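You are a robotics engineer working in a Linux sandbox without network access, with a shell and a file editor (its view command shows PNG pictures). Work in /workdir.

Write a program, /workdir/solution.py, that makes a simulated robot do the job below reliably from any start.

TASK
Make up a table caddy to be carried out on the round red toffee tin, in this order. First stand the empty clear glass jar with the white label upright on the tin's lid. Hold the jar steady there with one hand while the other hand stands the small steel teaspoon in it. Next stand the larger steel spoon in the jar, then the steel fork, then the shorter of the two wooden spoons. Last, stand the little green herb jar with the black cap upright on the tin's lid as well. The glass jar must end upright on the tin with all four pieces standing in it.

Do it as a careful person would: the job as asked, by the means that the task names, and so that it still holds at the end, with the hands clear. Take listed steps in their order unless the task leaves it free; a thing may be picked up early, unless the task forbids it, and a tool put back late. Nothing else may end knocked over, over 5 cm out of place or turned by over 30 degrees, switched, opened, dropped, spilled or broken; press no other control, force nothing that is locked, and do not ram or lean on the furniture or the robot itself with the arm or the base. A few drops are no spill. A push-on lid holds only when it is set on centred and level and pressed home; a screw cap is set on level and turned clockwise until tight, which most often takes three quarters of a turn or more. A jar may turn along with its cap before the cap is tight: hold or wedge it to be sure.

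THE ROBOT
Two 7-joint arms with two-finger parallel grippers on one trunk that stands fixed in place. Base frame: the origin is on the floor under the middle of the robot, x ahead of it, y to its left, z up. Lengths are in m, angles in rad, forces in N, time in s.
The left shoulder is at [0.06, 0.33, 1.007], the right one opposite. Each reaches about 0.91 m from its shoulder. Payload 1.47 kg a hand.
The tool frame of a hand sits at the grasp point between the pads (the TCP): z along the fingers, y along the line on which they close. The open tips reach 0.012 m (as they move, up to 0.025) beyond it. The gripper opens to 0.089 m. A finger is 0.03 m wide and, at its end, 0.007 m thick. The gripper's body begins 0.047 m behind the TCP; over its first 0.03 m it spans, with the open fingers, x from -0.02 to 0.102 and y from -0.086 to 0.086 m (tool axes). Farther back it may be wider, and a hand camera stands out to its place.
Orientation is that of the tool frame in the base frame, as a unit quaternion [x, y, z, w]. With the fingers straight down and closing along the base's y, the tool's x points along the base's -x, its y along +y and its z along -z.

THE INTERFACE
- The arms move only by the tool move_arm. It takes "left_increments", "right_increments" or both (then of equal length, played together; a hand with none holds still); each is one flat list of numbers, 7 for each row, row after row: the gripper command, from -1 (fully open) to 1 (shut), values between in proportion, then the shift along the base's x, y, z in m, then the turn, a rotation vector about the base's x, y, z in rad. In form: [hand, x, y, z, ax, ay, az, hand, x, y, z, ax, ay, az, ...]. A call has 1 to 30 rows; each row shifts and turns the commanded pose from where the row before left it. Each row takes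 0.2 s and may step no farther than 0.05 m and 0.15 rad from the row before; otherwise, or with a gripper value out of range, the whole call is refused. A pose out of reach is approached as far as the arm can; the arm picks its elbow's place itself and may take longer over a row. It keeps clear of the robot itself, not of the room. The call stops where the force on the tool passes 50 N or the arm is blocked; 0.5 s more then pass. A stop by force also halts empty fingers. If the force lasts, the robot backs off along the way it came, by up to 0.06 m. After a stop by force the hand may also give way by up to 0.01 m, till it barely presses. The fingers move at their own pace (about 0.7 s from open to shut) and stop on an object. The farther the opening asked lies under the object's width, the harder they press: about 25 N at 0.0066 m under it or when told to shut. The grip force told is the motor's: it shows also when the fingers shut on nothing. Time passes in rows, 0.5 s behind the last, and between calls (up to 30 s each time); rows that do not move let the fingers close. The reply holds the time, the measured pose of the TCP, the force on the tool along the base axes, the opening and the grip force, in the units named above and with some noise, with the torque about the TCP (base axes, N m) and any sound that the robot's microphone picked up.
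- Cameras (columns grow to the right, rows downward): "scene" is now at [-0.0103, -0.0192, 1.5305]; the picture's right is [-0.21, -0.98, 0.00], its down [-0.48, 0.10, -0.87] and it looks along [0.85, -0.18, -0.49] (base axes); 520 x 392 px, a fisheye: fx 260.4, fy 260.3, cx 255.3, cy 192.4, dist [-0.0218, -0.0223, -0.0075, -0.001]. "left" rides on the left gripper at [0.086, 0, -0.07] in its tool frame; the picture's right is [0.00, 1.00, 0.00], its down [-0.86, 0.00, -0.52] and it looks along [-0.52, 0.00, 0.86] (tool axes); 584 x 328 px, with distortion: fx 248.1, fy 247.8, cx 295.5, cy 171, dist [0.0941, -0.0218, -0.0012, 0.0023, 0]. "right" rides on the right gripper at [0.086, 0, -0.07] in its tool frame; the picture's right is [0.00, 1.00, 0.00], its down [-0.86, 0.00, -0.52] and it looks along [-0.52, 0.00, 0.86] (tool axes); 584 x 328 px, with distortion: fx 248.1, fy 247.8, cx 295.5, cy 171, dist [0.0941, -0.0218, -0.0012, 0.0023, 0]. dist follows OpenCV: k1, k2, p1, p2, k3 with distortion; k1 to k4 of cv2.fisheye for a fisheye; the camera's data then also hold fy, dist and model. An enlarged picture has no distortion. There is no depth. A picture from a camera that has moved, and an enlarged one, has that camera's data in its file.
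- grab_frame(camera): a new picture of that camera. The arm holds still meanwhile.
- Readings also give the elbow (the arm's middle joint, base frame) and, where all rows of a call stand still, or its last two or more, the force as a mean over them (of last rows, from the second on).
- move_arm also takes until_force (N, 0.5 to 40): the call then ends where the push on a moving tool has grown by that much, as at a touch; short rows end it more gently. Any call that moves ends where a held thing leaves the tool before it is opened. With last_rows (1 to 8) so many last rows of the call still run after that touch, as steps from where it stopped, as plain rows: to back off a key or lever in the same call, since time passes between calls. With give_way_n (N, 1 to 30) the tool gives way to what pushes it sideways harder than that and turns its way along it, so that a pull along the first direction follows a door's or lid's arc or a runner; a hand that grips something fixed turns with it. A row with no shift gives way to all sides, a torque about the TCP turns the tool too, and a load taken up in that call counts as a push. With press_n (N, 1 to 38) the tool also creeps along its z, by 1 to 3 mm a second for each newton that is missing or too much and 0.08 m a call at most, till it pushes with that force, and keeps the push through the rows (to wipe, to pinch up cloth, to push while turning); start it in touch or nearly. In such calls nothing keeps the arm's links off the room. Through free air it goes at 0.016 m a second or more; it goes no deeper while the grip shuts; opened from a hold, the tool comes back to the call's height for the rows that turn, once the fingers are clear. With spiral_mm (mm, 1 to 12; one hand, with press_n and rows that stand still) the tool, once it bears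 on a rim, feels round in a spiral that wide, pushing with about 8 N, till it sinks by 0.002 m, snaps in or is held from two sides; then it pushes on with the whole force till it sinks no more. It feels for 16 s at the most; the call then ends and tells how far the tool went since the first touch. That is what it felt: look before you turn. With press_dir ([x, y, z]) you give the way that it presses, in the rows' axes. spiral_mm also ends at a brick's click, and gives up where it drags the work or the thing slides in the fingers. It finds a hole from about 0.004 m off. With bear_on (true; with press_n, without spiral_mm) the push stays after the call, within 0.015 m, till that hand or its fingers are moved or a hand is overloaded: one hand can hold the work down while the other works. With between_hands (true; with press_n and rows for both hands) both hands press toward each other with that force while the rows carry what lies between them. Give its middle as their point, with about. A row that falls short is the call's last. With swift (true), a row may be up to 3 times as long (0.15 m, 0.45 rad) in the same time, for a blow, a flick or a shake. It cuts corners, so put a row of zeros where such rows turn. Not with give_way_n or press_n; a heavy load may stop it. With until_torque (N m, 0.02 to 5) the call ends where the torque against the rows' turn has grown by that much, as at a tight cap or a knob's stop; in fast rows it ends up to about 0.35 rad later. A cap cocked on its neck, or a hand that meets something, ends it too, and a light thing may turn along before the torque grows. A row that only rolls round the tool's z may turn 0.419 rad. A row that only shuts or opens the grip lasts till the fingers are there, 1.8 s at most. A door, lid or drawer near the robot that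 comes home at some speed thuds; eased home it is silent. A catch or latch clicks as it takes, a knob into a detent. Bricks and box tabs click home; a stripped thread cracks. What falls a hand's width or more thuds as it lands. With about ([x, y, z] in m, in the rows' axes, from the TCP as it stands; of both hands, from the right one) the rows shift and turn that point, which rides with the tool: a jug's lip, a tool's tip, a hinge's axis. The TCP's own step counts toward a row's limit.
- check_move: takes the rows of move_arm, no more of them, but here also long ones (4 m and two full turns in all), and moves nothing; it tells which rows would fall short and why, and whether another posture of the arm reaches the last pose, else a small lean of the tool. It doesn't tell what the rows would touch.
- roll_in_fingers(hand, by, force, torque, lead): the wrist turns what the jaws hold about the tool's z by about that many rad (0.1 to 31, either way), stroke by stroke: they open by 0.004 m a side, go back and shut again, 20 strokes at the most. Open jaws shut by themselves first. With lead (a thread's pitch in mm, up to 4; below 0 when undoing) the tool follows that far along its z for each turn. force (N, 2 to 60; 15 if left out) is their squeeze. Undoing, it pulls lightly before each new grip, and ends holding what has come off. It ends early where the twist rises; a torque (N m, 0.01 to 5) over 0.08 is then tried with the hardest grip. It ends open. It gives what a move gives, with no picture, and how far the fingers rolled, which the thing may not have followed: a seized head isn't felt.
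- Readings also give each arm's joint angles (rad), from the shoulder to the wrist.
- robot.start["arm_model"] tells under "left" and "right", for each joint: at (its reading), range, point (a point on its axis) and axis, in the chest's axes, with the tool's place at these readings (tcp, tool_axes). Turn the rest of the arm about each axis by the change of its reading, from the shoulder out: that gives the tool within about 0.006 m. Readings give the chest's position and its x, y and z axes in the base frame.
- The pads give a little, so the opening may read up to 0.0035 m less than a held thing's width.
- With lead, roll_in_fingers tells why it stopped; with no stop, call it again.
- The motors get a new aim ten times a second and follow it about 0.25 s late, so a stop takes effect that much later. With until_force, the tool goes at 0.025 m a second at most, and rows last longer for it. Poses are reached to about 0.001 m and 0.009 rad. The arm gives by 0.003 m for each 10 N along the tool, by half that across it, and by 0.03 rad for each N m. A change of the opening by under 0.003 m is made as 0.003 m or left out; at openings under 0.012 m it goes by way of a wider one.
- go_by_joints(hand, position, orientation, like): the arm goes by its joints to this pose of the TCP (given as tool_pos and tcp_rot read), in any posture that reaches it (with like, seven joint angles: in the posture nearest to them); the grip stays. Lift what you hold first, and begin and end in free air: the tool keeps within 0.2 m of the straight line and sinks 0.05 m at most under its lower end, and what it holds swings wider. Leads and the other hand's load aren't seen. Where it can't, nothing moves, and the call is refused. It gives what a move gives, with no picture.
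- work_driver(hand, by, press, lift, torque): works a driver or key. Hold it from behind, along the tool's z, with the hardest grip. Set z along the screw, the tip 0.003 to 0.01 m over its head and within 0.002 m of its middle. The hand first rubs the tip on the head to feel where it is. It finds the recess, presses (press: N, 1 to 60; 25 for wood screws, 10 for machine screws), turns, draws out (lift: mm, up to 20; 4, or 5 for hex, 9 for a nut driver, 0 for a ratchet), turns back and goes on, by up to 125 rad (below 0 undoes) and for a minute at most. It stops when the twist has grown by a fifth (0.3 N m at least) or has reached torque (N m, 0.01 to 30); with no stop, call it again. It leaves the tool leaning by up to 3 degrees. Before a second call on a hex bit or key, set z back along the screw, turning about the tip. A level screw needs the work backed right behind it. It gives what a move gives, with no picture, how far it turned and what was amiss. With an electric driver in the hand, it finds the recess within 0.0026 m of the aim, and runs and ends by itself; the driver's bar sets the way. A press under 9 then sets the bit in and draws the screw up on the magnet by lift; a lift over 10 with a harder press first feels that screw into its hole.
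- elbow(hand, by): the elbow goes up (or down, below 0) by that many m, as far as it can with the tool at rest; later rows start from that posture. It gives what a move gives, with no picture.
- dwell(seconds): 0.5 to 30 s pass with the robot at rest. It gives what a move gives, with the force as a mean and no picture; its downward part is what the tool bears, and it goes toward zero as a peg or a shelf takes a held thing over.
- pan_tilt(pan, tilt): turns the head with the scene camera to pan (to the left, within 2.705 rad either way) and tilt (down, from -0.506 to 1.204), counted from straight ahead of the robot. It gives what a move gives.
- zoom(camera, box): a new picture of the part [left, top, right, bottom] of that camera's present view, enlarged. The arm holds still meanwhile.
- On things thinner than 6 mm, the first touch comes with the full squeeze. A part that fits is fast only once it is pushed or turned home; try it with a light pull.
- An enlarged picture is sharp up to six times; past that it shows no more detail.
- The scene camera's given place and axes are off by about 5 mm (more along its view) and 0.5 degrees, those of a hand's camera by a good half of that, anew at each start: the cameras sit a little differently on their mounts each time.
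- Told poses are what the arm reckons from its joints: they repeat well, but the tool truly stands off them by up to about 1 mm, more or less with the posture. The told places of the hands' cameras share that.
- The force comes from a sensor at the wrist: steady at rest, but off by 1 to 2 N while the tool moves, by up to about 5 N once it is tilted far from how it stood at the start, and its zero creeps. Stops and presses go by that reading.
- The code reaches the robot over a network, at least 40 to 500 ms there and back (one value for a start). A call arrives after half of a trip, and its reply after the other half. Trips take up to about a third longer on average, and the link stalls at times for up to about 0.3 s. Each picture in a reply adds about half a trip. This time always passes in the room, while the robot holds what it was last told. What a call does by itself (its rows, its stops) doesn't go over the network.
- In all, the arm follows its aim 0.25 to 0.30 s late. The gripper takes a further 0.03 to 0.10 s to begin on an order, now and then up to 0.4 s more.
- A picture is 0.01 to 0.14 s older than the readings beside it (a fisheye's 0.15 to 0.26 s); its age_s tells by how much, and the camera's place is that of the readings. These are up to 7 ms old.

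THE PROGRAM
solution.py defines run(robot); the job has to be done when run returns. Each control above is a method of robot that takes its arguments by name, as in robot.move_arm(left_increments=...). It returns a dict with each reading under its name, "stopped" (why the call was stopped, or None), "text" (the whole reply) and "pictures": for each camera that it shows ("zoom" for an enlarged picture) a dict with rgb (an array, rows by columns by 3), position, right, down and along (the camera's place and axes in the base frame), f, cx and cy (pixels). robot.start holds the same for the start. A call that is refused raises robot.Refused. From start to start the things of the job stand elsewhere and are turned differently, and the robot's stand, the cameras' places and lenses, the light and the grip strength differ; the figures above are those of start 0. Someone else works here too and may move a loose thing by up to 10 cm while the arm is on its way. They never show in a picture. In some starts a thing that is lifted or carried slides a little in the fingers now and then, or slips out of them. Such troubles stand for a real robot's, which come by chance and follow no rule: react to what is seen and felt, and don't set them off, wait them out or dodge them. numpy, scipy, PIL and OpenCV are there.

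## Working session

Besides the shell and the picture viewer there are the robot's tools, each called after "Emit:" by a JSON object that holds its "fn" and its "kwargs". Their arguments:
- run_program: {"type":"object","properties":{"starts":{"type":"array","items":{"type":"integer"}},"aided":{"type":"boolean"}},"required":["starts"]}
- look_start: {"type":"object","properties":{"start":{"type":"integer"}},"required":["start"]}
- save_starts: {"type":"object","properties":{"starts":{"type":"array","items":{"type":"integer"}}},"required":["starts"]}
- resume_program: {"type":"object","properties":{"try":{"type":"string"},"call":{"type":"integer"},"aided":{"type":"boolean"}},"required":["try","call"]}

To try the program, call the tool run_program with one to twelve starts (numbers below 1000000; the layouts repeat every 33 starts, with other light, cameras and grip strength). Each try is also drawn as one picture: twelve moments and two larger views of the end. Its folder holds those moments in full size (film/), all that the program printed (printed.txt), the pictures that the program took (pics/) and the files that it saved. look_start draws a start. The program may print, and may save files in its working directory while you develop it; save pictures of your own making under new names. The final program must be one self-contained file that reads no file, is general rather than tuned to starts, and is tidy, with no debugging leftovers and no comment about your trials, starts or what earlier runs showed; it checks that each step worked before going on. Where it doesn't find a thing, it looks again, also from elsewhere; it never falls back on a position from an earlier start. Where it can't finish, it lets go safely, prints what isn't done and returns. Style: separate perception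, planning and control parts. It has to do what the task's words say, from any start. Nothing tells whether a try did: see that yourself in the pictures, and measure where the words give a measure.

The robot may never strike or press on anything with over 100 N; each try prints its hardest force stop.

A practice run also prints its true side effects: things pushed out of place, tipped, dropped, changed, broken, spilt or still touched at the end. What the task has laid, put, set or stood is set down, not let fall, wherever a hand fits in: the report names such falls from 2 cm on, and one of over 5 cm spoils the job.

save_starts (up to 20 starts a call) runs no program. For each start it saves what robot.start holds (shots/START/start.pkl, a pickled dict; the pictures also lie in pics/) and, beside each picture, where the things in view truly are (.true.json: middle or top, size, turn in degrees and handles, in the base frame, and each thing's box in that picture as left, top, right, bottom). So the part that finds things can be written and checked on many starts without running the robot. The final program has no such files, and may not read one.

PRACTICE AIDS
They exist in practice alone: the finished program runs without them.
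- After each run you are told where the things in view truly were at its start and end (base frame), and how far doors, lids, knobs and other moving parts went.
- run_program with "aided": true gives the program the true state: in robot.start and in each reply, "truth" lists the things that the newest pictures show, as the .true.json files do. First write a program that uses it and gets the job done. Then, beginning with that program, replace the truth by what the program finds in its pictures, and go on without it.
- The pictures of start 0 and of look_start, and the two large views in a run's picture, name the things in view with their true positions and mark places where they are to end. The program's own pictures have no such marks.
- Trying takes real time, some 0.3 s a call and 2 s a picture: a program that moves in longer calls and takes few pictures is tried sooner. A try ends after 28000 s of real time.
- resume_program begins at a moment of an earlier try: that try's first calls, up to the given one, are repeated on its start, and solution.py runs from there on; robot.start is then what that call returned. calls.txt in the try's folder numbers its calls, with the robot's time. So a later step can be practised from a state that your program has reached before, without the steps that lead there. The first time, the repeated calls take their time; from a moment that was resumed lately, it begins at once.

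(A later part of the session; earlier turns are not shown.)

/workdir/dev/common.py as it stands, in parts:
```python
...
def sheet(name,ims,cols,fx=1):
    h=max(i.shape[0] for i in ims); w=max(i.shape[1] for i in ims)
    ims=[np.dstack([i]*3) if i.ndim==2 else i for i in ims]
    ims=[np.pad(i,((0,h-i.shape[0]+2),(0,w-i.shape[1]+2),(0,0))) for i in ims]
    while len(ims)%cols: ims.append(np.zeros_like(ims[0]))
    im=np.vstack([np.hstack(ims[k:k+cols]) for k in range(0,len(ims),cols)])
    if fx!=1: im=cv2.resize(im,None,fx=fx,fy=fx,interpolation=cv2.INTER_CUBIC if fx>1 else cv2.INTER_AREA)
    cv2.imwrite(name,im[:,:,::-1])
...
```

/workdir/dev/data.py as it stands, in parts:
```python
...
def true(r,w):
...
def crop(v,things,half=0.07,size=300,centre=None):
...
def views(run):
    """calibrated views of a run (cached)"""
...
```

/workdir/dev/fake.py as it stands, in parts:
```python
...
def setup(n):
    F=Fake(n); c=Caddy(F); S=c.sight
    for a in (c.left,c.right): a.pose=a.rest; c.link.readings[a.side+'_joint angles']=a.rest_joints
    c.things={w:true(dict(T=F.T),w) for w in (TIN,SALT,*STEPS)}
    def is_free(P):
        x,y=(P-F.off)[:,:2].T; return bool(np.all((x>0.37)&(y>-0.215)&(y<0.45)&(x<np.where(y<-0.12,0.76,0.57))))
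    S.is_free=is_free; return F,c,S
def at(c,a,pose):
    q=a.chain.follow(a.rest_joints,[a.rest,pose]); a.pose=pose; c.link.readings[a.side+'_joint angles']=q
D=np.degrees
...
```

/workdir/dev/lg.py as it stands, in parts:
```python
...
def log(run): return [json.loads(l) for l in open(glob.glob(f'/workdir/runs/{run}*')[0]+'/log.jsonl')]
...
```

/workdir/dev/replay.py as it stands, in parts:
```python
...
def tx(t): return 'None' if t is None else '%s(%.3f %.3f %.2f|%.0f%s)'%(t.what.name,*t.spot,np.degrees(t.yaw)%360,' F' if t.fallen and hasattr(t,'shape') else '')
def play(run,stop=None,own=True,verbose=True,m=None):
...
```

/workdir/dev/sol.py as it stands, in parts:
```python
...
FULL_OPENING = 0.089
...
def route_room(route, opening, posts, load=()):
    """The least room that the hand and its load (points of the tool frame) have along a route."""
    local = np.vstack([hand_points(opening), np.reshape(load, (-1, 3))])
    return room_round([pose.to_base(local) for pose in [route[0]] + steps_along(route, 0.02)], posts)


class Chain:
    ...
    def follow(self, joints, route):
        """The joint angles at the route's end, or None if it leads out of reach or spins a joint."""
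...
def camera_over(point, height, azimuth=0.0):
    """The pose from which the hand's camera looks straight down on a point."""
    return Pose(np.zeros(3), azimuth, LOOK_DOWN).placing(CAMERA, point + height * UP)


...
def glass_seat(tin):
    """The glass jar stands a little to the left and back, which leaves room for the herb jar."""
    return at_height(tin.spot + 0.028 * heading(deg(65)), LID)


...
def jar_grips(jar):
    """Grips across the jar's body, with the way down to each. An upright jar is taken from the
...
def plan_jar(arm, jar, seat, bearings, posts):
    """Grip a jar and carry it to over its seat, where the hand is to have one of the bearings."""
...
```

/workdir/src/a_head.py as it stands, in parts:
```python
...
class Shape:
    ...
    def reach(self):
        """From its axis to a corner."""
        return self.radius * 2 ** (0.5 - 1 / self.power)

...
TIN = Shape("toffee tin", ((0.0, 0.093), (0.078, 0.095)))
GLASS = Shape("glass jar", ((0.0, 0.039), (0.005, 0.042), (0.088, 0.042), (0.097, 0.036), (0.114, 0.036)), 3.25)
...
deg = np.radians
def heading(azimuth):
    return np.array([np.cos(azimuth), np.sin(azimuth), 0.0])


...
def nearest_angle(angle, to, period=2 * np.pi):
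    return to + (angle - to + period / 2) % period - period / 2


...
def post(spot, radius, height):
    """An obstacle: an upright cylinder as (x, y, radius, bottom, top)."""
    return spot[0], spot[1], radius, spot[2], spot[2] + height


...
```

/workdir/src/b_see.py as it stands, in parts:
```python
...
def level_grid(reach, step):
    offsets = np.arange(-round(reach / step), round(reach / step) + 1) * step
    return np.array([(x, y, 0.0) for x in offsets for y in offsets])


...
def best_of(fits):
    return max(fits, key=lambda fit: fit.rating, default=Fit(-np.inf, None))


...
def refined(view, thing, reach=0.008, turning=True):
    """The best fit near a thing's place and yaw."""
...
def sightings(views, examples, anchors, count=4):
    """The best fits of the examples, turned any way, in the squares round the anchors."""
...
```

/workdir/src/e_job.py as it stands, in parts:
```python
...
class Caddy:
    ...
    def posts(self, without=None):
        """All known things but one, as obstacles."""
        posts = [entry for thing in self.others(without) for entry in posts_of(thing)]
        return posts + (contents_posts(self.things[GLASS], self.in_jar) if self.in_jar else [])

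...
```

```bash
cd /workdir; python3 dev/lg.py 014_start13 18 100 "glass jar" | grep -v "close_up<survey" | cut -c1-150
```

```text
18 move_a go<go_over t36 L(0.463 0.220 1.166|  -0 31) g88.8 F[0, 0, 0]
19 zoom zoom<hand_view [glass [0.709, -0.115, 0.967] -2]
20 move_a park<go_over t54 L(0.329 0.420 1.150|  -0 18) g88.8 F[0, 0, 1]
21 move_a go<go_over t58 R(0.667 -0.117 1.166|  -0 31) g88.8 F[1, 0, 0]
22 zoom zoom<hand_view [glass [0.709, -0.115, 0.967] -2]
23 move_a go<stand_jar t61 R(0.702 -0.116 1.115|  -2 72) g88.8 F[2, 0, -1]
24 move_a go<stand_jar t63 R(0.702 -0.115 1.053|  -2 72) g88.8 F[1, 1, -1]
25 zoom zoom<hand_view [glass [0.709, -0.115, 0.967] -2]
26 move_a go<creep t64 R(0.702 -0.117 1.044|  -1 72) g88.8 F[1, 0, 0] STOP stopped in row 2 (right hand
27 move_a park<clear_han t66 R(0.702 -0.116 1.115|  -1 72) g88.8 F[1, 1, -1]
28 move_a park<clear_han t69 R(0.400 -0.340 1.180|  -1 72) g88.8 F[2, 0, 0]
29 go_by_ park<clear_han t71 R(0.330 -0.420 1.149|  -0 17) g88.8 F[0, 0, 0]
30 zoom zoom<close_up [glass [0.709, -0.115, 0.967] -2]
31 zoom zoom<close_up [glass [0.709, -0.115, 0.967] -2]
32 move_a go<go_over t76 R(0.671 -0.116 1.165|  -0 31) g88.8 F[1, 0, -1]
33 zoom zoom<hand_view [glass [0.709, -0.115, 0.967] -2]
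34 move_a go<go_over t78 R(0.671 -0.116 1.166|   0 31) g88.8 F[1, 0, -1]
35 zoom zoom<hand_view [glass [0.709, -0.115, 0.967] -2]
36 move_a go<stand_jar t81 R(0.703 -0.117 1.116|  -1 72) g88.8 F[1, 1, 0]
37 move_a go<stand_jar t82 R(0.702 -0.115 1.054|  -1 72) g88.8 F[2, 0, 0]
38 zoom zoom<hand_view [glass [0.709, -0.115, 0.967] -2]
39 move_a go<creep t84 R(0.703 -0.116 1.045|  -1 72) g88.8 F[1, 1, -1] STOP stopped in row 1 (right hand
40 move_a park<clear_han t85 R(0.703 -0.117 1.115|  -1 72) g88.8 F[2, 1, -1]
41 move_a park<clear_han t88 R(0.401 -0.340 1.180|  -1 72) g88.8 F[2, 1, 0]
42 go_by_ park<clear_han t90 R(0.330 -0.419 1.150|   0 17) g88.8 F[1, 0, 0]
43 zoom zoom<close_up [glass [0.709, -0.115, 0.967] -2]
44 zoom zoom<close_up [glass [0.709, -0.115, 0.967] -2]
45 move_a go<go_over t94 R(0.673 -0.117 1.166|  -1 31) g88.8 F[1, 0, 0]
46 zoom zoom<hand_view [glass [0.709, -0.115, 0.967] -2]
47 move_a go<go_over t97 R(0.671 -0.115 1.165|   0 31) g88.8 F[1, 0, -1]
48 zoom zoom<hand_view [glass [0.709, -0.115, 0.967] -2]
49 move_a go<stand_jar t100 R(0.702 -0.116 1.115|  -1 72) g88.8 F[1, 1, 0]
50 move_a go<stand_jar t101 R(0.702 -0.115 1.055|  -1 72) g88.8 F[1, 0, 0]
51 zoom zoom<hand_view [glass [0.709, -0.115, 0.967] -2]
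52 move_a go<creep t105 R(0.702 -0.116 0.966|  -1 72) g88.8 F[1, 1, 0]
53 move_a set_openi<take t107 R(0.701 -0.116 0.967|  -0 72) g83.6 F[1, 2, 0]
54 move_a go<stand_jar t110 R(0.606 -0.102 1.066|  -1 72) g83.6 F[2, 1, -3]
55 move_a go<stand_jar t113 R(0.486 0.045 1.068|   0 72) g83.6 F[2, 1, -3]
56 zoom zoom<close_up [glass [0.493, 0.045, 1.068] -1]
57 move_a put_back<park t120 R(0.701 -0.116 1.034|  -1 72) g83.6 F[1, 1, -2]
58 move_a put_back<park t121 R(0.702 -0.116 0.989|  -1 72) g83.6 F[1, 1, -2]
59 move_a put_back<park t123 R(0.702 -0.115 0.967|  -0 72) g83.6 F[1, 0, 0] STOP stopped in row 2 (right hand
60 move_a set_openi<let_go t124 R(0.702 -0.117 0.967|  -0 72) g88.8 F[1, 1, 0]
61 move_a park<clear_han t126 R(0.702 -0.115 1.115|  -0 72) g88.8 F[2, 1, -1]
62 move_a park<clear_han t129 R(0.399 -0.339 1.180|  -0 72) g88.8 F[2, 1, 0]
63 go_by_ park<clear_han t131 R(0.330 -0.420 1.150|   0 17) g88.8 F[1, 0, 0]
64 zoom zoom<close_up [glass [0.709, -0.115, 0.967] -1]
65 zoom zoom<close_up [glass [0.709, -0.115, 0.967] -1]
66 move_a go<go_over t136 R(0.672 -0.117 1.167|  -0 31) g88.8 F[1, 0, -1]
67 zoom zoom<hand_view [glass [0.709, -0.115, 0.967] -1]
68 move_a go<go_over t140 R(0.671 -0.116 1.165|  -0 32) g88.8 F[1, 0, 0]
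69 zoom zoom<hand_view [glass [0.709, -0.115, 0.967] -1]
70 move_a go<stand_jar t143 R(0.703 -0.116 1.115|  -0 72) g88.8 F[1, 1, 0]
71 move_a go<stand_jar t144 R(0.702 -0.115 1.055|  -1 72) g88.8 F[1, 1, 0]
72 zoom zoom<hand_view [glass [0.709, -0.115, 0.967] -1]
73 move_a go<creep t148 R(0.703 -0.116 0.967|  -1 72) g88.8 F[2, 1, 0]
74 move_a set_openi<take t150 R(0.703 -0.116 0.967|  -0 72) g83.2 F[1, 1, 0]
75 move_a go<stand_jar t152 R(0.607 -0.101 1.066|  -1 72) g83.2 F[2, 0, -3]
76 move_a go<stand_jar t155 R(0.486 0.045 1.068|   0 72) g83.2 F[1, 1, -3]
77 zoom zoom<close_up [glass [0.493, 0.045, 1.068] -1]
78 move_a put_back<park t162 R(0.703 -0.116 1.035|  -0 72) g83.2 F[1, 0, -2]
79 move_a put_back<park t164 R(0.702 -0.115 0.989|  -0 72) g83.2 F[1, 1, -3]
80 move_a put_back<park t166 R(0.704 -0.116 0.967|  -0 72) g83.2 F[2, 0, -1] STOP stopped in row 2 (right hand
81 move_a set_openi<let_go t167 R(0.704 -0.116 0.967|  -0 72) g88.8 F[2, 1, 0]
82 move_a park<clear_han t169 R(0.703 -0.116 1.115|  -0 72) g88.8 F[2, 0, -1]
83 move_a park<clear_han t172 R(0.399 -0.340 1.180|  -1 73) g88.8 F[1, 1, -1]
84 go_by_ park<clear_han t174 R(0.330 -0.420 1.150|   0 17) g88.8 F[0, 0, 0]
85 zoom zoom<close_up [glass [0.711, -0.116, 0.967] -1]
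86 zoom zoom<close_up [glass [0.711, -0.116, 0.967] -1]
87 move_a go<go_over t179 R(0.671 -0.117 1.166|   0 31) g88.8 F[1, 0, 0]
88 zoom zoom<hand_view [glass [0.711, -0.116, 0.967] -1]
89 move_a go<go_over t183 R(0.673 -0.116 1.165|  -0 31) g88.8 F[1, 0, 0]
90 zoom zoom<hand_view [glass [0.711, -0.116, 0.967] -1]
91 move_a go<stand_jar t185 R(0.703 -0.117 1.116|  -2 72) g88.8 F[1, 1, 0]
92 move_a go<stand_jar t186 R(0.703 -0.116 1.054|  -2 72) g88.8 F[1, 1, 0]
93 zoom zoom<hand_view [glass [0.711, -0.116, 0.967] -1]
94 move_a go<creep t188 R(0.703 -0.116 1.049|  -2 72) g88.8 F[1, 0, 0] STOP stopped in row 1 (right hand
95 move_a park<clear_han t189 R(0.704 -0.116 1.115|  -2 72) g88.8 F[2, 1, 0]
96 move_a park<clear_han t192 R(0.399 -0.340 1.179|  -2 72) g88.8 F[1, 1, 0]
97 go_by_ park<clear_han t194 R(0.330 -0.420 1.151|   0 17) g88.8 F[1, 0, 0]
98 zoom zoom<close_up [glass [0.711, -0.116, 0.967] -1]
99 zoom zoom<close_up [glass [0.711, -0.116, 0.967] -1]
```

View /workdir/runs/014_start70/film.png

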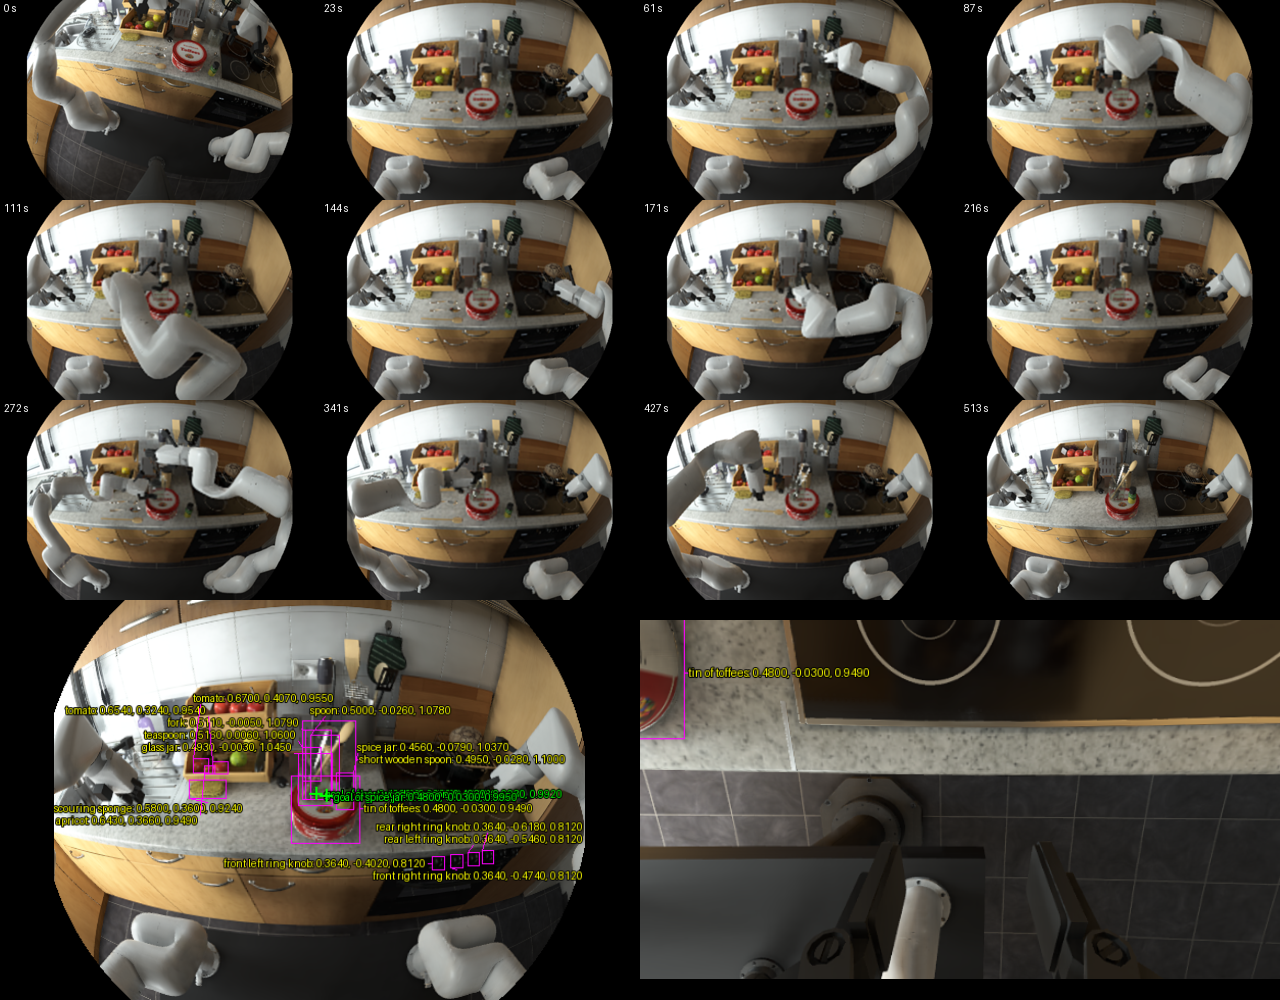

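```bash
cd /workdir/dev; cat > t2.py <<'EOF'
from data import *
from replay import tx
L=log('014_start13')
for n in (24,26,39,94): e=L[n]; print(n,e['stopped'],e['right_force'],e['right_torque'],e['right_tool_pos'],e['args'])
ims=[]
for run in ('014_start13','014_start70'):
  for r,v in views(run):
    if 'check_tin' in r['fn']:
        t=true(r,TIN); nb=best_of(sightings([v],[t],[t.spot+c for c in level_grid(0.06,0.06)[::2]]))
        print(run,r['n'],tx(t),tx(nb.thing),round(nb.rating,1),round(refined(v,t,0.004).rating,1))
        ims.append(crop(v,[t,nb.thing],0.17,300))
sheet('/tmp/a.png',ims[:12],4)
EOF
python3 t2.py
```

```text
24 None [1.3, 0.8, -0.6] [-0.04, -0.02, -0.11] [0.7023, -0.1147, 1.0529] {'right_increments': 4}
26 stopped in row 2 (right hand): the force on the tool changed by as much as was asked; the commanded pose now lies on the row's line, as far along as the tool got [1.3, 0.4, -0.3] [-0.04, 0.05, -0.08] [0.7024, -0.1165, 1.0443] {'right_increments': 5, 'until_force': 5.0}
39 stopped in row 1 (right hand): the force on the tool changed by as much as was asked; the commanded pose now lies on the row's line, as far along as the tool got [1.3, 0.6, -1.1] [-0.05, -0.08, -0.1] [0.7027, -0.1161, 1.0453] {'right_increments': 5, 'until_force': 5.0}
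94 stopped in row 1 (right hand): the force on the tool changed by as much as was asked; the commanded pose now lies on the row's line, as far along as the tool got [0.9, 0.3, 0.1] [0.0, 0.04, -0.05] [0.7034, -0.1163, 1.049] {'right_increments': 5, 'until_force': 5.0}
014_start13 10 toffee tin(0.480 0.020 0.91|270) toffee tin(0.480 0.020 0.91|0) 12.1 12.1
014_start13 56 toffee tin(0.480 0.020 0.91|270) toffee tin(0.354 0.130 0.91|0) -2.4 -6.5
014_start13 77 toffee tin(0.480 0.020 0.91|270) toffee tin(0.354 0.130 0.91|0) -2.5 -6.5
014_start13 124 toffee tin(0.480 0.020 0.91|270) toffee tin(0.354 0.130 0.91|0) -2.5 -6.5
014_start13 159 toffee tin(0.480 0.020 0.91|270) toffee tin(0.354 0.130 0.91|0) -2.4 -6.5
014_start13 180 toffee tin(0.480 0.020 0.91|270) toffee tin(0.354 0.130 0.91|0) -2.4 -6.5
014_start70 10 toffee tin(0.480 -0.030 0.91|270) toffee tin(0.481 -0.031 0.91|0) 10.8 10.8
014_start70 30 toffee tin(0.480 -0.030 0.91|270) toffee tin(0.482 -0.032 0.91|0) 2.4 2.4
014_start70 49 toffee tin(0.480 -0.030 0.91|270) toffee tin(0.348 0.096 0.91|0) -2.4 -5.9
014_start70 69 toffee tin(0.480 -0.030 0.91|270) toffee tin(0.359 0.081 0.91|0) -0.6 -0.6
014_start70 89 toffee tin(0.480 -0.030 0.91|270) toffee tin(0.360 0.081 0.91|0) -0.7 -1.4
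014_start70 109 toffee tin(0.480 -0.030 0.91|270) toffee tin(0.482 -0.030 0.91|0) 6.2 6.2
014_start70 244 toffee tin(0.480 -0.030 0.91|270) toffee tin(0.481 -0.031 0.91|0) 4.4 4.4
```

View /tmp/a.png

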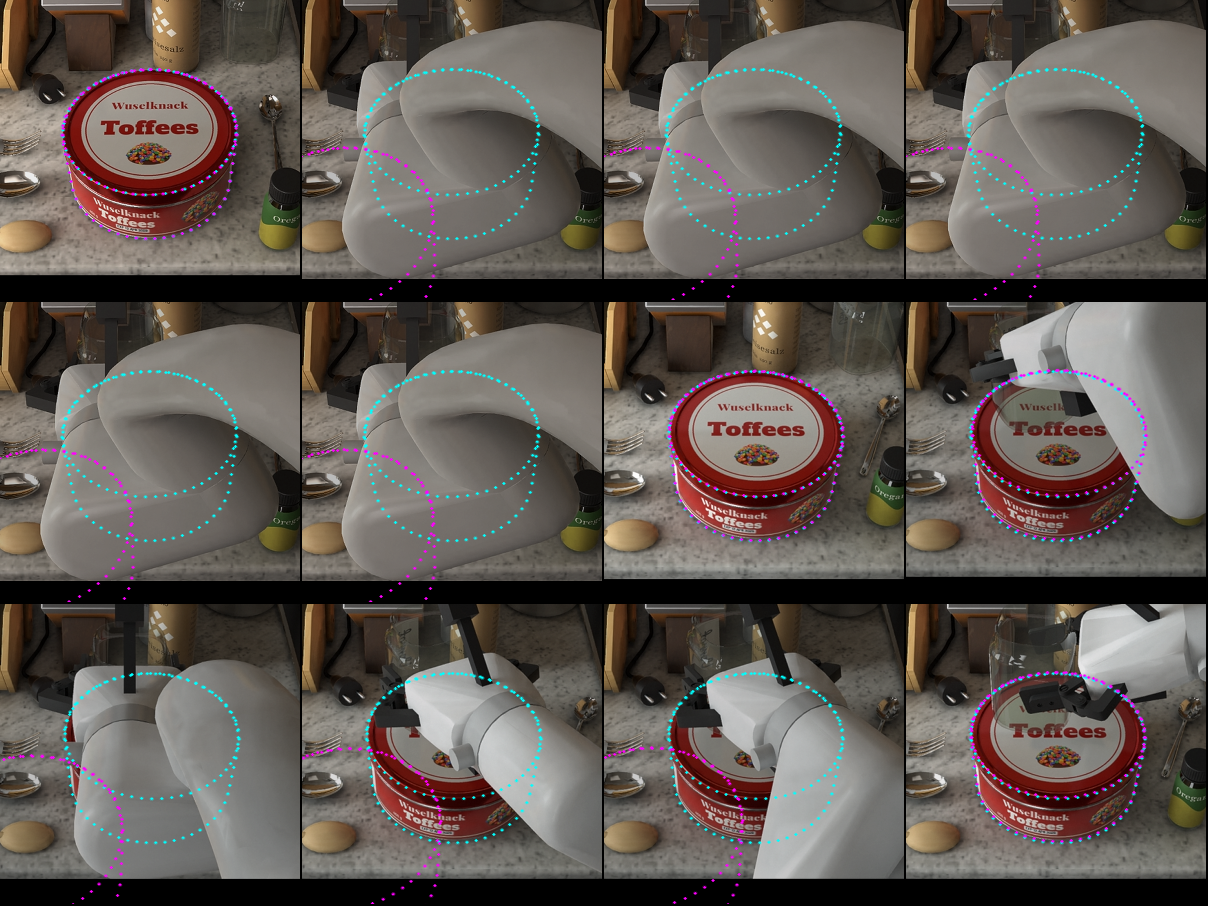

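```bash
cd /workdir/dev; cat fake.py; python3 lg.py 014_start70 20 130 "glass jar" | grep -v "close_up<survey" | cut -c1-130 | head -64
```

```text
"""kinematic stand-in for the robot: checks planning on all layouts offline"""
import sys,time
from common import *
import sol
from sol import *
from data import true
class Fake:
    class Refused(Exception): pass
    def __init__(s,n):
        s.start=start(n); s.T=truth(n)
        salt=np.array(s.T['short wooden spoon']['centre'])-[0.39,0.2,0.916]; s.off=salt
        s.T['salt canister']={'name':'salt canister','centre':(np.array([0.678,-0.062,0.981])+salt).tolist(),'yaw':0,'foot_top_z':[0.91,1.05]}
        s.start['truth']=list(s.T.values())
def setup(n):
    F=Fake(n); c=Caddy(F); S=c.sight
    for a in (c.left,c.right): a.pose=a.rest; c.link.readings[a.side+'_joint angles']=a.rest_joints
    c.things={w:true(dict(T=F.T),w) for w in (TIN,SALT,*STEPS)}
    def is_free(P):
        x,y=(P-F.off)[:,:2].T; return bool(np.all((x>0.37)&(y>-0.215)&(y<0.45)&(x<np.where(y<-0.12,0.76,0.57))))
    S.is_free=is_free; return F,c,S
def at(c,a,pose):
    q=a.chain.follow(a.rest_joints,[a.rest,pose]); a.pose=pose; c.link.readings[a.side+'_joint angles']=q
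D=np.degrees
def plans(n):
    F,c,S=setup(n); T=c.things; out=[]; R=c.right
    o=F.off; pot=[post(np.array([0.85,-0.175,0.91])+o,0.058,0.18),post(np.array([0.745,-0.047,0.91])+o,0.04,0.128)]+[post(np.array([0.81,-0.146,0.91])+o+t*heading(deg(-114)),0.008,0.3) for t in np.linspace(-0.034,0.034,7)]
    seat=glass_seat(T[TIN]); t0=time.time(); at(c,R,camera_over(T[GLASS].spot,0.36))
    p=plan_jar(R,T[GLASS],seat,deg([0,12,24,85,100]),c.posts(GLASS))
    if p: g=p.reach[-1]; out.append('gl %.0f>%.0f l%.0f h%.0f r%.0f pot%.0f v%d'%(D(g.azimuth),D(p.carry[-1].azimuth),D(g.lean),(g.point[2]-0.91)*1e3,1e3*route_room(p.reach,FULL_OPENING,c.posts(GLASS)),1e3*route_room(p.reach+p.carry,FULL_OPENING,pot),len(p.carry)))
    else: out.append('glass NONE')
    T[GLASS]=Vessel(GLASS,seat,p.carry[-1].azimuth if p else 0); at(c,R,R.rest)
    if not plan_steadying(c.left,T[GLASS]): out.append('NOHOLD')
    for k in KINDS:
        pc=T[k]; a=c.arms_for(pc.spot)[0]; at(c,a,a.rest); lk=plan_look(a,pc.spot,LOOK_HEIGHT,c.posts())
        if lk is None: out.append('NOLOOK')
        elif lk.merit<0.018: out.append('look%.0f'%(1e3*lk.reach[-1].point[2]))
        if k is not TEASPOON and lk: at(c,a,lk.reach[-1])
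        p=plan_piece(a,pc,T[GLASS],c.posts(k),0.005,[]); txt=k.name[:2]
        if p is None:
            sl=plan_slide(a,pc,c.posts(k),S.is_free)
            if sl:
                sh=sl.carry[0].point-sl.reach[-1].point; pc=T[k]=shifted(pc,sh); txt+='>%.0f,%.0f'%(sh[0]*1e3,sh[1]*1e3); p=plan_piece(a,pc,T[GLASS],c.posts(k),0.001,[])
            else: txt+=' NOSLIDE'
        out.append(txt+(' NONE' if p is None else '%s%s m%.0f'%('',' L%.0f'%(100*p.pinch.lean) if p.pinch.lean else '',p.merit*1e3+12)))
        del T[k]; c.in_jar.append(k)
    at(c,R,R.rest); seat=herb_seat(T[TIN],T[GLASS],-1)
    p=plan_jar(R,T[HERB],seat,azimuth_of(T[GLASS].spot-seat)+deg([0,15,-15]),c.posts(HERB))
    out.append('he '+('NONE' if p is None else '%.0f>%.0f l%.0f h%.0f m%.0f'%(D(p.reach[-1].azimuth),D(p.carry[-1].azimuth),D(p.carry[-1].lean),(p.reach[-1].point[2]-0.91)*1e3,p.merit*1e3)))
    print(n,'|'.join(out),'%.0fs'%(time.time()-t0))
if __name__=='__main__':
    for n in (map(int,sys.argv[1:]) if sys.argv[1:] else range(33)): plans(n)
20 move_a park<go_over t55 L(0.328 0.421 1.150|  -0 18) g88.9 F[0, 0, 0]
21 move_a go<go_over t58 R(0.659 -0.184 1.165|  -0 31) g88.9 F[-2, -1, 0]
22 zoom zoom<hand_view [glass [0.695, -0.184, 0.967] 111]
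23 move_a go<stand_jar t61 R(0.689 -0.187 1.116|  21 50) g88.9 F[-4, 1, 1]
24 move_a go<stand_jar t62 R(0.690 -0.188 1.054|  21 50) g88.9 F[-3, 0, 1]
25 zoom zoom<hand_view [glass [0.695, -0.184, 0.967] 111]
26 move_a go<creep t66 R(0.689 -0.187 0.987|  21 50) g88.9 F[-3, 0, 1]
27 move_a set_openi<take t68 R(0.689 -0.187 0.987|  21 50) g83.5 F[-4, 1, 1]
28 move_a go<stand_jar t70 R(0.597 -0.169 1.087|  21 50) g83.5 F[-3, 1, -1]
29 move_a go<stand_jar t74 R(0.486 -0.007 1.088|  24 50) g83.5 F[-4, 0, -1]
30 zoom zoom<close_up [glass [0.492, -0.005, 1.067] 114]
31 move_a feel<stand_jar t76 R(0.487 -0.008 1.065|  24 50) g83.5 F[-3, 0, 1] STOP stopped in row 2 (right hand
32 move_a set_openi<let_go t77 R(0.487 -0.008 1.065|  24 50) g88.9 F[-3, 0, 1]
33 move_a park<clear_han t78 R(0.486 -0.008 1.115|  24 50) g88.9 F[-4, 0, 1]
34 move_a park<clear_han t82 R(0.329 -0.421 1.150|  -0 17) g88.9 F[-1, 0, 1]
35 zoom zoom<close_up [glass [0.493, -0.021, 1.045] 129]
36 zoom zoom<close_up [glass [0.493, -0.021, 1.045] 129]
37 zoom zoom<close_up [glass [0.493, -0.021, 1.045] 129]
38 move_a go<go_over t87 R(0.457 -0.003 1.166|  -0 31) g88.9 F[-2, 0, 1]
39 zoom zoom<hand_view [glass [0.493, -0.021, 1.045] 129]
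40 move_a go<go_over t91 R(0.457 -0.021 1.197|  -0 31) g88.9 F[-2, 0, 1]
41 zoom zoom<hand_view [glass [0.493, -0.021, 1.045] 129]
42 move_a go<stand_jar t94 R(0.490 -0.016 1.132| -52 72) g88.9 F[-1, -2, 2]
43 move_a go<stand_jar t95 R(0.490 -0.016 1.132| -52 72) g88.9 F[-1, -2, 2]
44 zoom zoom<hand_view [glass [0.493, -0.021, 1.045] 129]
45 move_a go<creep t99 R(0.490 -0.016 1.045| -52 72) g88.9 F[-1, -2, 2]
46 move_a set_openi<take t101 R(0.490 -0.016 1.044| -52 72) g83.5 F[-1, -2, 2]
47 move_a go<stand_jar t102 R(0.490 -0.016 1.068| -52 72) g84.2 F[-1, -2, 2]
48 move_a go<stand_jar t105 R(0.484 -0.005 1.068|   0 72) g84.2 F[-4, -1, 7]
49 zoom zoom<close_up [glass [0.488, -0.006, 1.045] -177]
50 move_a put_back<park t108 R(0.490 -0.016 1.068| -52 72) g84.2 F[-2, -3, 6]
51 move_a put_back<park t109 R(0.490 -0.016 1.068| -52 72) g83.9 F[-2, -2, 2] STOP stopped in row 1 (right hand
52 move_a set_openi<let_go t110 R(0.490 -0.016 1.068| -52 72) g88.9 F[-2, -2, 2]
53 move_a park<clear_han t111 R(0.490 -0.015 1.115| -52 72) g88.9 F[-2, -2, 2]
54 move_a park<clear_han t115 R(0.330 -0.421 1.149|   1 17) g88.9 F[-1, -1, 0]
55 zoom zoom<close_up [glass [0.487, -0.033, 1.045] 118]
56 zoom zoom<close_up [glass [0.487, -0.033, 1.045] 118]
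57 zoom zoom<close_up [glass [0.487, -0.033, 1.045] 118]
58 move_a go<go_over t120 R(0.458 -0.021 1.166|  -0 31) g88.9 F[-2, -1, 0]
59 zoom zoom<hand_view [glass [0.487, -0.033, 1.045] 118]
60 move_a go<go_over t124 R(0.451 -0.034 1.198|  -0 31) g88.9 F[-2, -1, 0]
61 zoom zoom<hand_view [glass [0.487, -0.033, 1.045] 118]
62 move_a go<stand_jar t126 R(0.481 -0.036 1.132|  27 72) g88.9 F[-5, 2, 1]
63 move_a go<stand_jar t127 R(0.483 -0.036 1.132|  27 72) g88.9 F[-4, 2, 1]
64 zoom zoom<hand_view [glass [0.487, -0.033, 1.045] 118]
65 move_a go<creep t132 R(0.482 -0.038 1.045|  27 72) g88.9 F[-5, 2, 1]
66 move_a set_openi<take t133 R(0.482 -0.038 1.045|  27 72) g83.2 F[-4, 1, 2]
67 move_a go<stand_jar t134 R(0.482 -0.036 1.066|  27 72) g83.2 F[-4, 2, -1]
68 move_a go<stand_jar t136 R(0.486 -0.007 1.067|  24 72) g83.2 F[-5, 1, -1]
69 zoom zoom<close_up [glass [0.493, -0.004, 1.067] 115]
70 move_a feel<stand_jar t138 R(0.487 -0.009 1.045|  24 72) g83.2 F[-5, 1, 1] STOP stopped in row 2 (right hand
71 move_a set_openi<let_go t139 R(0.487 -0.007 1.045|  24 72) g88.9 F[-4, 1, 1]
72 move_a park<clear_han t141 R(0.486 -0.009 1.115|  24 72) g88.9 F[-4, 1, 1]
73 move_a park<clear_han t144 R(0.400 -0.340 1.180|  24 72) g88.9 F[-5, 1, 1]
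74 go_by_ park<clear_han t148 R(0.331 -0.420 1.150|   0 17) g88.9 F[-1, -1, 0]
75 zoom zoom<close_up [glass [0.493, -0.024, 1.045] 132]
76 zoom zoom<close_up [glass [0.493, -0.024, 1.045] 132]
77 zoom zoom<close_up [glass [0.493, -0.024, 1.045] 132]
78 move_a go<go_over t154 R(0.455 -0.006 1.165|  -0 31) g88.9 F[-2, -1, 1]
79 zoom zoom<hand_view [glass [0.493, -0.024, 1.045] 132]
80 move_a go<go_over t159 R(0.456 -0.024 1.198|   0 31) g88.9 F[-2, -1, 1]
81 zoom zoom<hand_view [glass [0.493, -0.024, 1.045] 132]
82 move_a go<stand_jar t162 R(0.488 -0.028 1.133|  38 72) g88.9 F[-4, 2, 1]
83 move_a go<stand_jar t162 R(0.489 -0.029 1.132|  39 72) g88.9 F[-4, 2, 1]
```

```bash
cd /workdir/dev; cat > t3.py <<'EOF'
from fake import *
for n in range(33):
    F,c,S=setup(n); T=c.things; R=c.right; o=F.off
    pot=[post(np.array([0.85,-0.175,0.91])+o,0.058,0.18),post(np.array([0.745,-0.047,0.91])+o,0.04,0.128)]+[post(np.array([0.81,-0.146,0.91])+o+t*heading(deg(-114)),0.008,0.3) for t in np.linspace(-0.034,0.034,7)]
    seat=glass_seat(T[TIN]); at(c,R,camera_over(T[GLASS].spot,0.36))
    p=plan_jar(R,T[GLASS],seat,deg([0,12,24,85,100]),c.posts(GLASS)); g=p.reach[-1]
    print(n,np.round(T[GLASS].spot[:2]-o[:2],3),'yaw%.0f'%D(nearest_angle(T[GLASS].yaw,0,np.pi/2)),'gl %.0f>%.0f l%.0f h%.0f room %.1f pot%.0f'%(D(g.azimuth),D(p.carry[-1].azimuth),D(g.lean),(g.point[2]-0.91)*1e3,1e3*route_room(p.reach,FULL_OPENING,c.posts(GLASS)),1e3*route_room(p.reach+p.carry,FULL_OPENING,pot)))
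EOF
python3 t3.py
```

```text
0 [ 0.696 -0.18 ] yaw6 gl 6>12 l72 h57 room 17.7 pot53
1 [ 0.734 -0.186] yaw-8 gl 82>85 l72 h57 room 74.1 pot4
2 [ 0.685 -0.179] yaw-19 gl 71>85 l72 h57 room 37.3 pot52
3 [ 0.734 -0.186] yaw-8 gl 82>85 l72 h57 room 74.1 pot4
4 [ 0.695 -0.184] yaw21 gl 21>24 l50 h78 room 34.9 pot62
5 [ 0.685 -0.196] yaw-23 gl 67>85 l72 h57 room 37.6 pot60
6 [ 0.666 -0.177] yaw21 gl 21>24 l50 h78 room 31.6 pot76
7 [ 0.683 -0.176] yaw34 gl 34>24 l50 h78 room 32.2 pot74
8 [ 0.698 -0.194] yaw40 gl 40>24 l62 h71 room 51.9 pot64
9 [ 0.693 -0.187] yaw13 gl 13>12 l62 h71 room 22.5 pot62
10 [ 0.685 -0.168] yaw-9 gl 81>85 l72 h57 room 37.3 pot48
11 [ 0.694 -0.184] yaw29 gl 29>24 l50 h78 room 37.2 pot68
12 [ 0.703 -0.175] yaw-7 gl 83>85 l72 h57 room 50.7 pot31
13 [ 0.709 -0.165] yaw-2 gl 88>85 l72 h57 room 56.6 pot22
14 [ 0.687 -0.172] yaw-21 gl 69>85 l72 h57 room 38.1 pot50
15 [ 0.7  -0.17] yaw10 gl 10>12 l50 h78 room 16.5 pot42
16 [ 0.734 -0.186] yaw-8 gl 82>85 l72 h57 room 74.1 pot4
17 [ 0.667 -0.181] yaw-16 gl -16>0 l62 h71 room 14.6 pot62
18 [ 0.734 -0.186] yaw-8 gl 82>85 l72 h57 room 36.8 pot4
19 [ 0.707 -0.174] yaw17 gl 17>12 l72 h57 room 20.1 pot47
20 [ 0.704 -0.181] yaw-17 gl 73>85 l72 h57 room 50.3 pot34
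21 [ 0.677 -0.187] yaw4 gl 4>0 l50 h78 room 34.7 pot66
22 [ 0.734 -0.186] yaw-8 gl 82>85 l72 h57 room 58.6 pot4
23 [ 0.681 -0.173] yaw6 gl 6>12 l50 h78 room 20.7 pot53
24 [ 0.69  -0.183] yaw30 gl 30>24 l50 h78 room 36.6 pot71
25 [ 0.693 -0.186] yaw35 gl 35>24 l62 h71 room 41.9 pot70
26 [ 0.71  -0.165] yaw-3 gl 87>85 l72 h57 room 47.3 pot22
27 [ 0.734 -0.186] yaw-8 gl 82>85 l72 h57 room 68.6 pot4
28 [ 0.734 -0.186] yaw-8 gl 82>85 l72 h57 room 48.0 pot4
29 [ 0.694 -0.164] yaw-3 gl 87>85 l72 h57 room 60.9 pot36
30 [ 0.696 -0.181] yaw23 gl 23>24 l50 h78 room 32.6 pot61
31 [ 0.734 -0.186] yaw-8 gl 82>85 l72 h57 room 44.4 pot4
32 [ 0.695 -0.192] yaw41 gl 41>24 l72 h57 room 40.4 pot67
```

```bash
cd /workdir/dev; cat > t4.py <<'EOF'
from replay import *
m,C,r=play('014_start13',22)
print([tx(t) for t in C.things.values()])
a=C.right; print(a.pose,a.joints,a.rest_joints)
jar=C.things[m.GLASS]
for reach in m.jar_grips(jar):
    g=reach[-1]; print(np.round(np.degrees([g.azimuth,g.lean])),round(1e3*m.route_room(reach,m.FULL_OPENING,C.posts(m.GLASS)),1),a.chain.follow(a.joints,[a.pose,reach[0].at(m.TRAVEL),*reach]) is not None)
EOF
python3 t4.py; python3 lg.py 014_start13 100 193 "glass jar" | grep -v "zoom" | cut -c1-130 | sed -n '14,40p'
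```

```text
   n 6 search toffee tin(0.484 0.022 0.91|0) 20.3
   n 6 search salt canister(0.686 -0.008 0.91|0) 13.4
   n 6 search herb jar(0.391 -0.116 0.91|0) 11.9
   n 6 search herb jar(0.471 -0.031 0.99|0) -3.8
   n 12 search toffee tin(0.480 0.019 0.91|0) 20.4
   n 12 search salt canister(0.681 -0.011 0.91|0) 14.0
   n 12 search herb jar(0.388 -0.118 0.91|0) 11.9
   n 12 search herb jar(0.526 -0.035 0.99|0) -2.7
   n 19 search glass jar(0.707 -0.116 0.91|80) 3.9
   n 19 search glass jar(0.500 -0.049 0.99|70) 1.9
   n 19 search teaspoon(0.529 -0.131 0.91|359) 17.0
   n 19 search spoon(0.455 0.242 0.91|268) 24.4
   n 19 search fork(0.521 0.253 0.91|270) 22.3
   n 19 search short wooden spoon(0.387 0.246 0.91|90) 17.0
end 23 
['toffee tin(0.481 0.019 0.91|0)', 'salt canister(0.681 -0.011 0.91|0)', 'herb jar(0.388 -0.118 0.91|0)', 'glass jar(0.709 -0.116 0.91|89)', 'spoon(0.455 0.242 0.91|268)', 'fork(0.521 0.253 0.91|270)', 'teaspoon(0.529 -0.131 0.91|359)', 'short wooden spoon(0.387 0.246 0.91|90)']
Pose(point=array([ 0.66934832, -0.116     ,  1.16555713]), azimuth=np.float64(0.0), lean=np.float64(0.545)) [ 0.375  0.209  0.03   1.412 -0.251  1.028  0.482] [-0.04099712 -0.87602329 -0.1952687   2.27771031 -0.09490196  1.43405881
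 -0.19064707]
[-91.  72.] -28.6 False
[-91.  62.] -29.3 False
[-91.  50.] -27.3 False
[-91.  36.] -18.3 False
[-1. 72.] 1.1 True
[-1. 62.] -1.2 True
[-1. 50.] -6.3 True
[-1. 36.] -11.2 True
[89. 72.] 57.6 True
[89. 62.] 60.3 True
[89. 50.] 59.1 True
[89. 36.] 43.1 True
121 move_a set_openi<take t230 R(0.704 -0.116 0.966|  -0 72) g83.2 F[2, 0, 0]
122 move_a go<stand_jar t233 R(0.607 -0.102 1.067|  -1 72) g83.2 F[1, 0, -2]
123 move_a go<stand_jar t236 R(0.486 0.044 1.067|   0 72) g83.2 F[1, 0, -3]
125 move_a put_back<park t243 R(0.703 -0.115 1.035|  -0 72) g83.2 F[1, 0, -2]
126 move_a put_back<park t244 R(0.704 -0.116 0.991|  -0 72) g83.2 F[1, 0, -2]
127 move_a put_back<park t246 R(0.704 -0.117 0.966|  -1 72) g83.2 F[1, 0, -1] STOP stopped in row 2 (right hand
128 move_a set_openi<let_go t247 R(0.704 -0.117 0.966|  -1 72) g88.8 F[1, 0, 0]
129 move_a park<clear_han t250 R(0.703 -0.117 1.115|  -1 72) g88.8 F[1, 0, 0]
130 move_a park<clear_han t253 R(0.400 -0.340 1.179|  -0 73) g88.8 F[2, 0, 0]
131 move_a park<clear_han t255 R(0.330 -0.420 1.151|  -0 17) g88.8 F[0, 0, -1]
132 go_by_ park<clear_han t256 R(0.330 -0.419 1.150|   0 17) g88.8 F[0, 0, 0]
135 move_a go<go_over t262 R(0.673 -0.117 1.166|  -0 31) g88.8 F[0, 0, 0]
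137 move_a go<go_over t265 R(0.673 -0.116 1.165|   0 31) g88.8 F[1, 0, 0]
139 move_a go<stand_jar t268 R(0.703 -0.117 1.115|  -0 72) g88.8 F[1, 1, -1]
140 move_a go<stand_jar t269 R(0.704 -0.117 1.055|  -1 72) g88.8 F[1, 1, 0]
142 move_a go<creep t271 R(0.704 -0.117 1.047|  -1 72) g88.8 F[1, 0, 0] STOP stopped in row 1 (right hand
143 move_a park<clear_han t272 R(0.704 -0.117 1.115|  -1 72) g88.8 F[1, 1, 0]
144 move_a park<clear_han t275 R(0.401 -0.340 1.179|  -1 72) g88.8 F[1, 1, 0]
145 go_by_ park<clear_han t277 R(0.330 -0.420 1.150|   0 17) g88.8 F[1, 0, 0]
148 move_a go<go_over t282 R(0.675 -0.118 1.166|  -1 31) g88.8 F[0, 0, 0]
150 move_a go<go_over t284 R(0.673 -0.116 1.165|   0 32) g88.8 F[1, 0, 0]
152 move_a go<stand_jar t286 R(0.704 -0.117 1.115|   0 72) g88.8 F[1, 0, 0]
153 move_a go<stand_jar t288 R(0.704 -0.118 1.055|   0 72) g88.8 F[1, 1, 0]
155 move_a go<creep t292 R(0.704 -0.117 0.967|   0 72) g88.8 F[1, 0, 0]
156 move_a set_openi<take t294 R(0.703 -0.117 0.966|   0 72) g83.6 F[1, 0, 0]
157 move_a go<stand_jar t296 R(0.608 -0.102 1.067|   0 72) g83.6 F[1, 0, -3]
158 move_a go<stand_jar t299 R(0.485 0.045 1.067|   0 72) g83.6 F[1, 0, -2]
```

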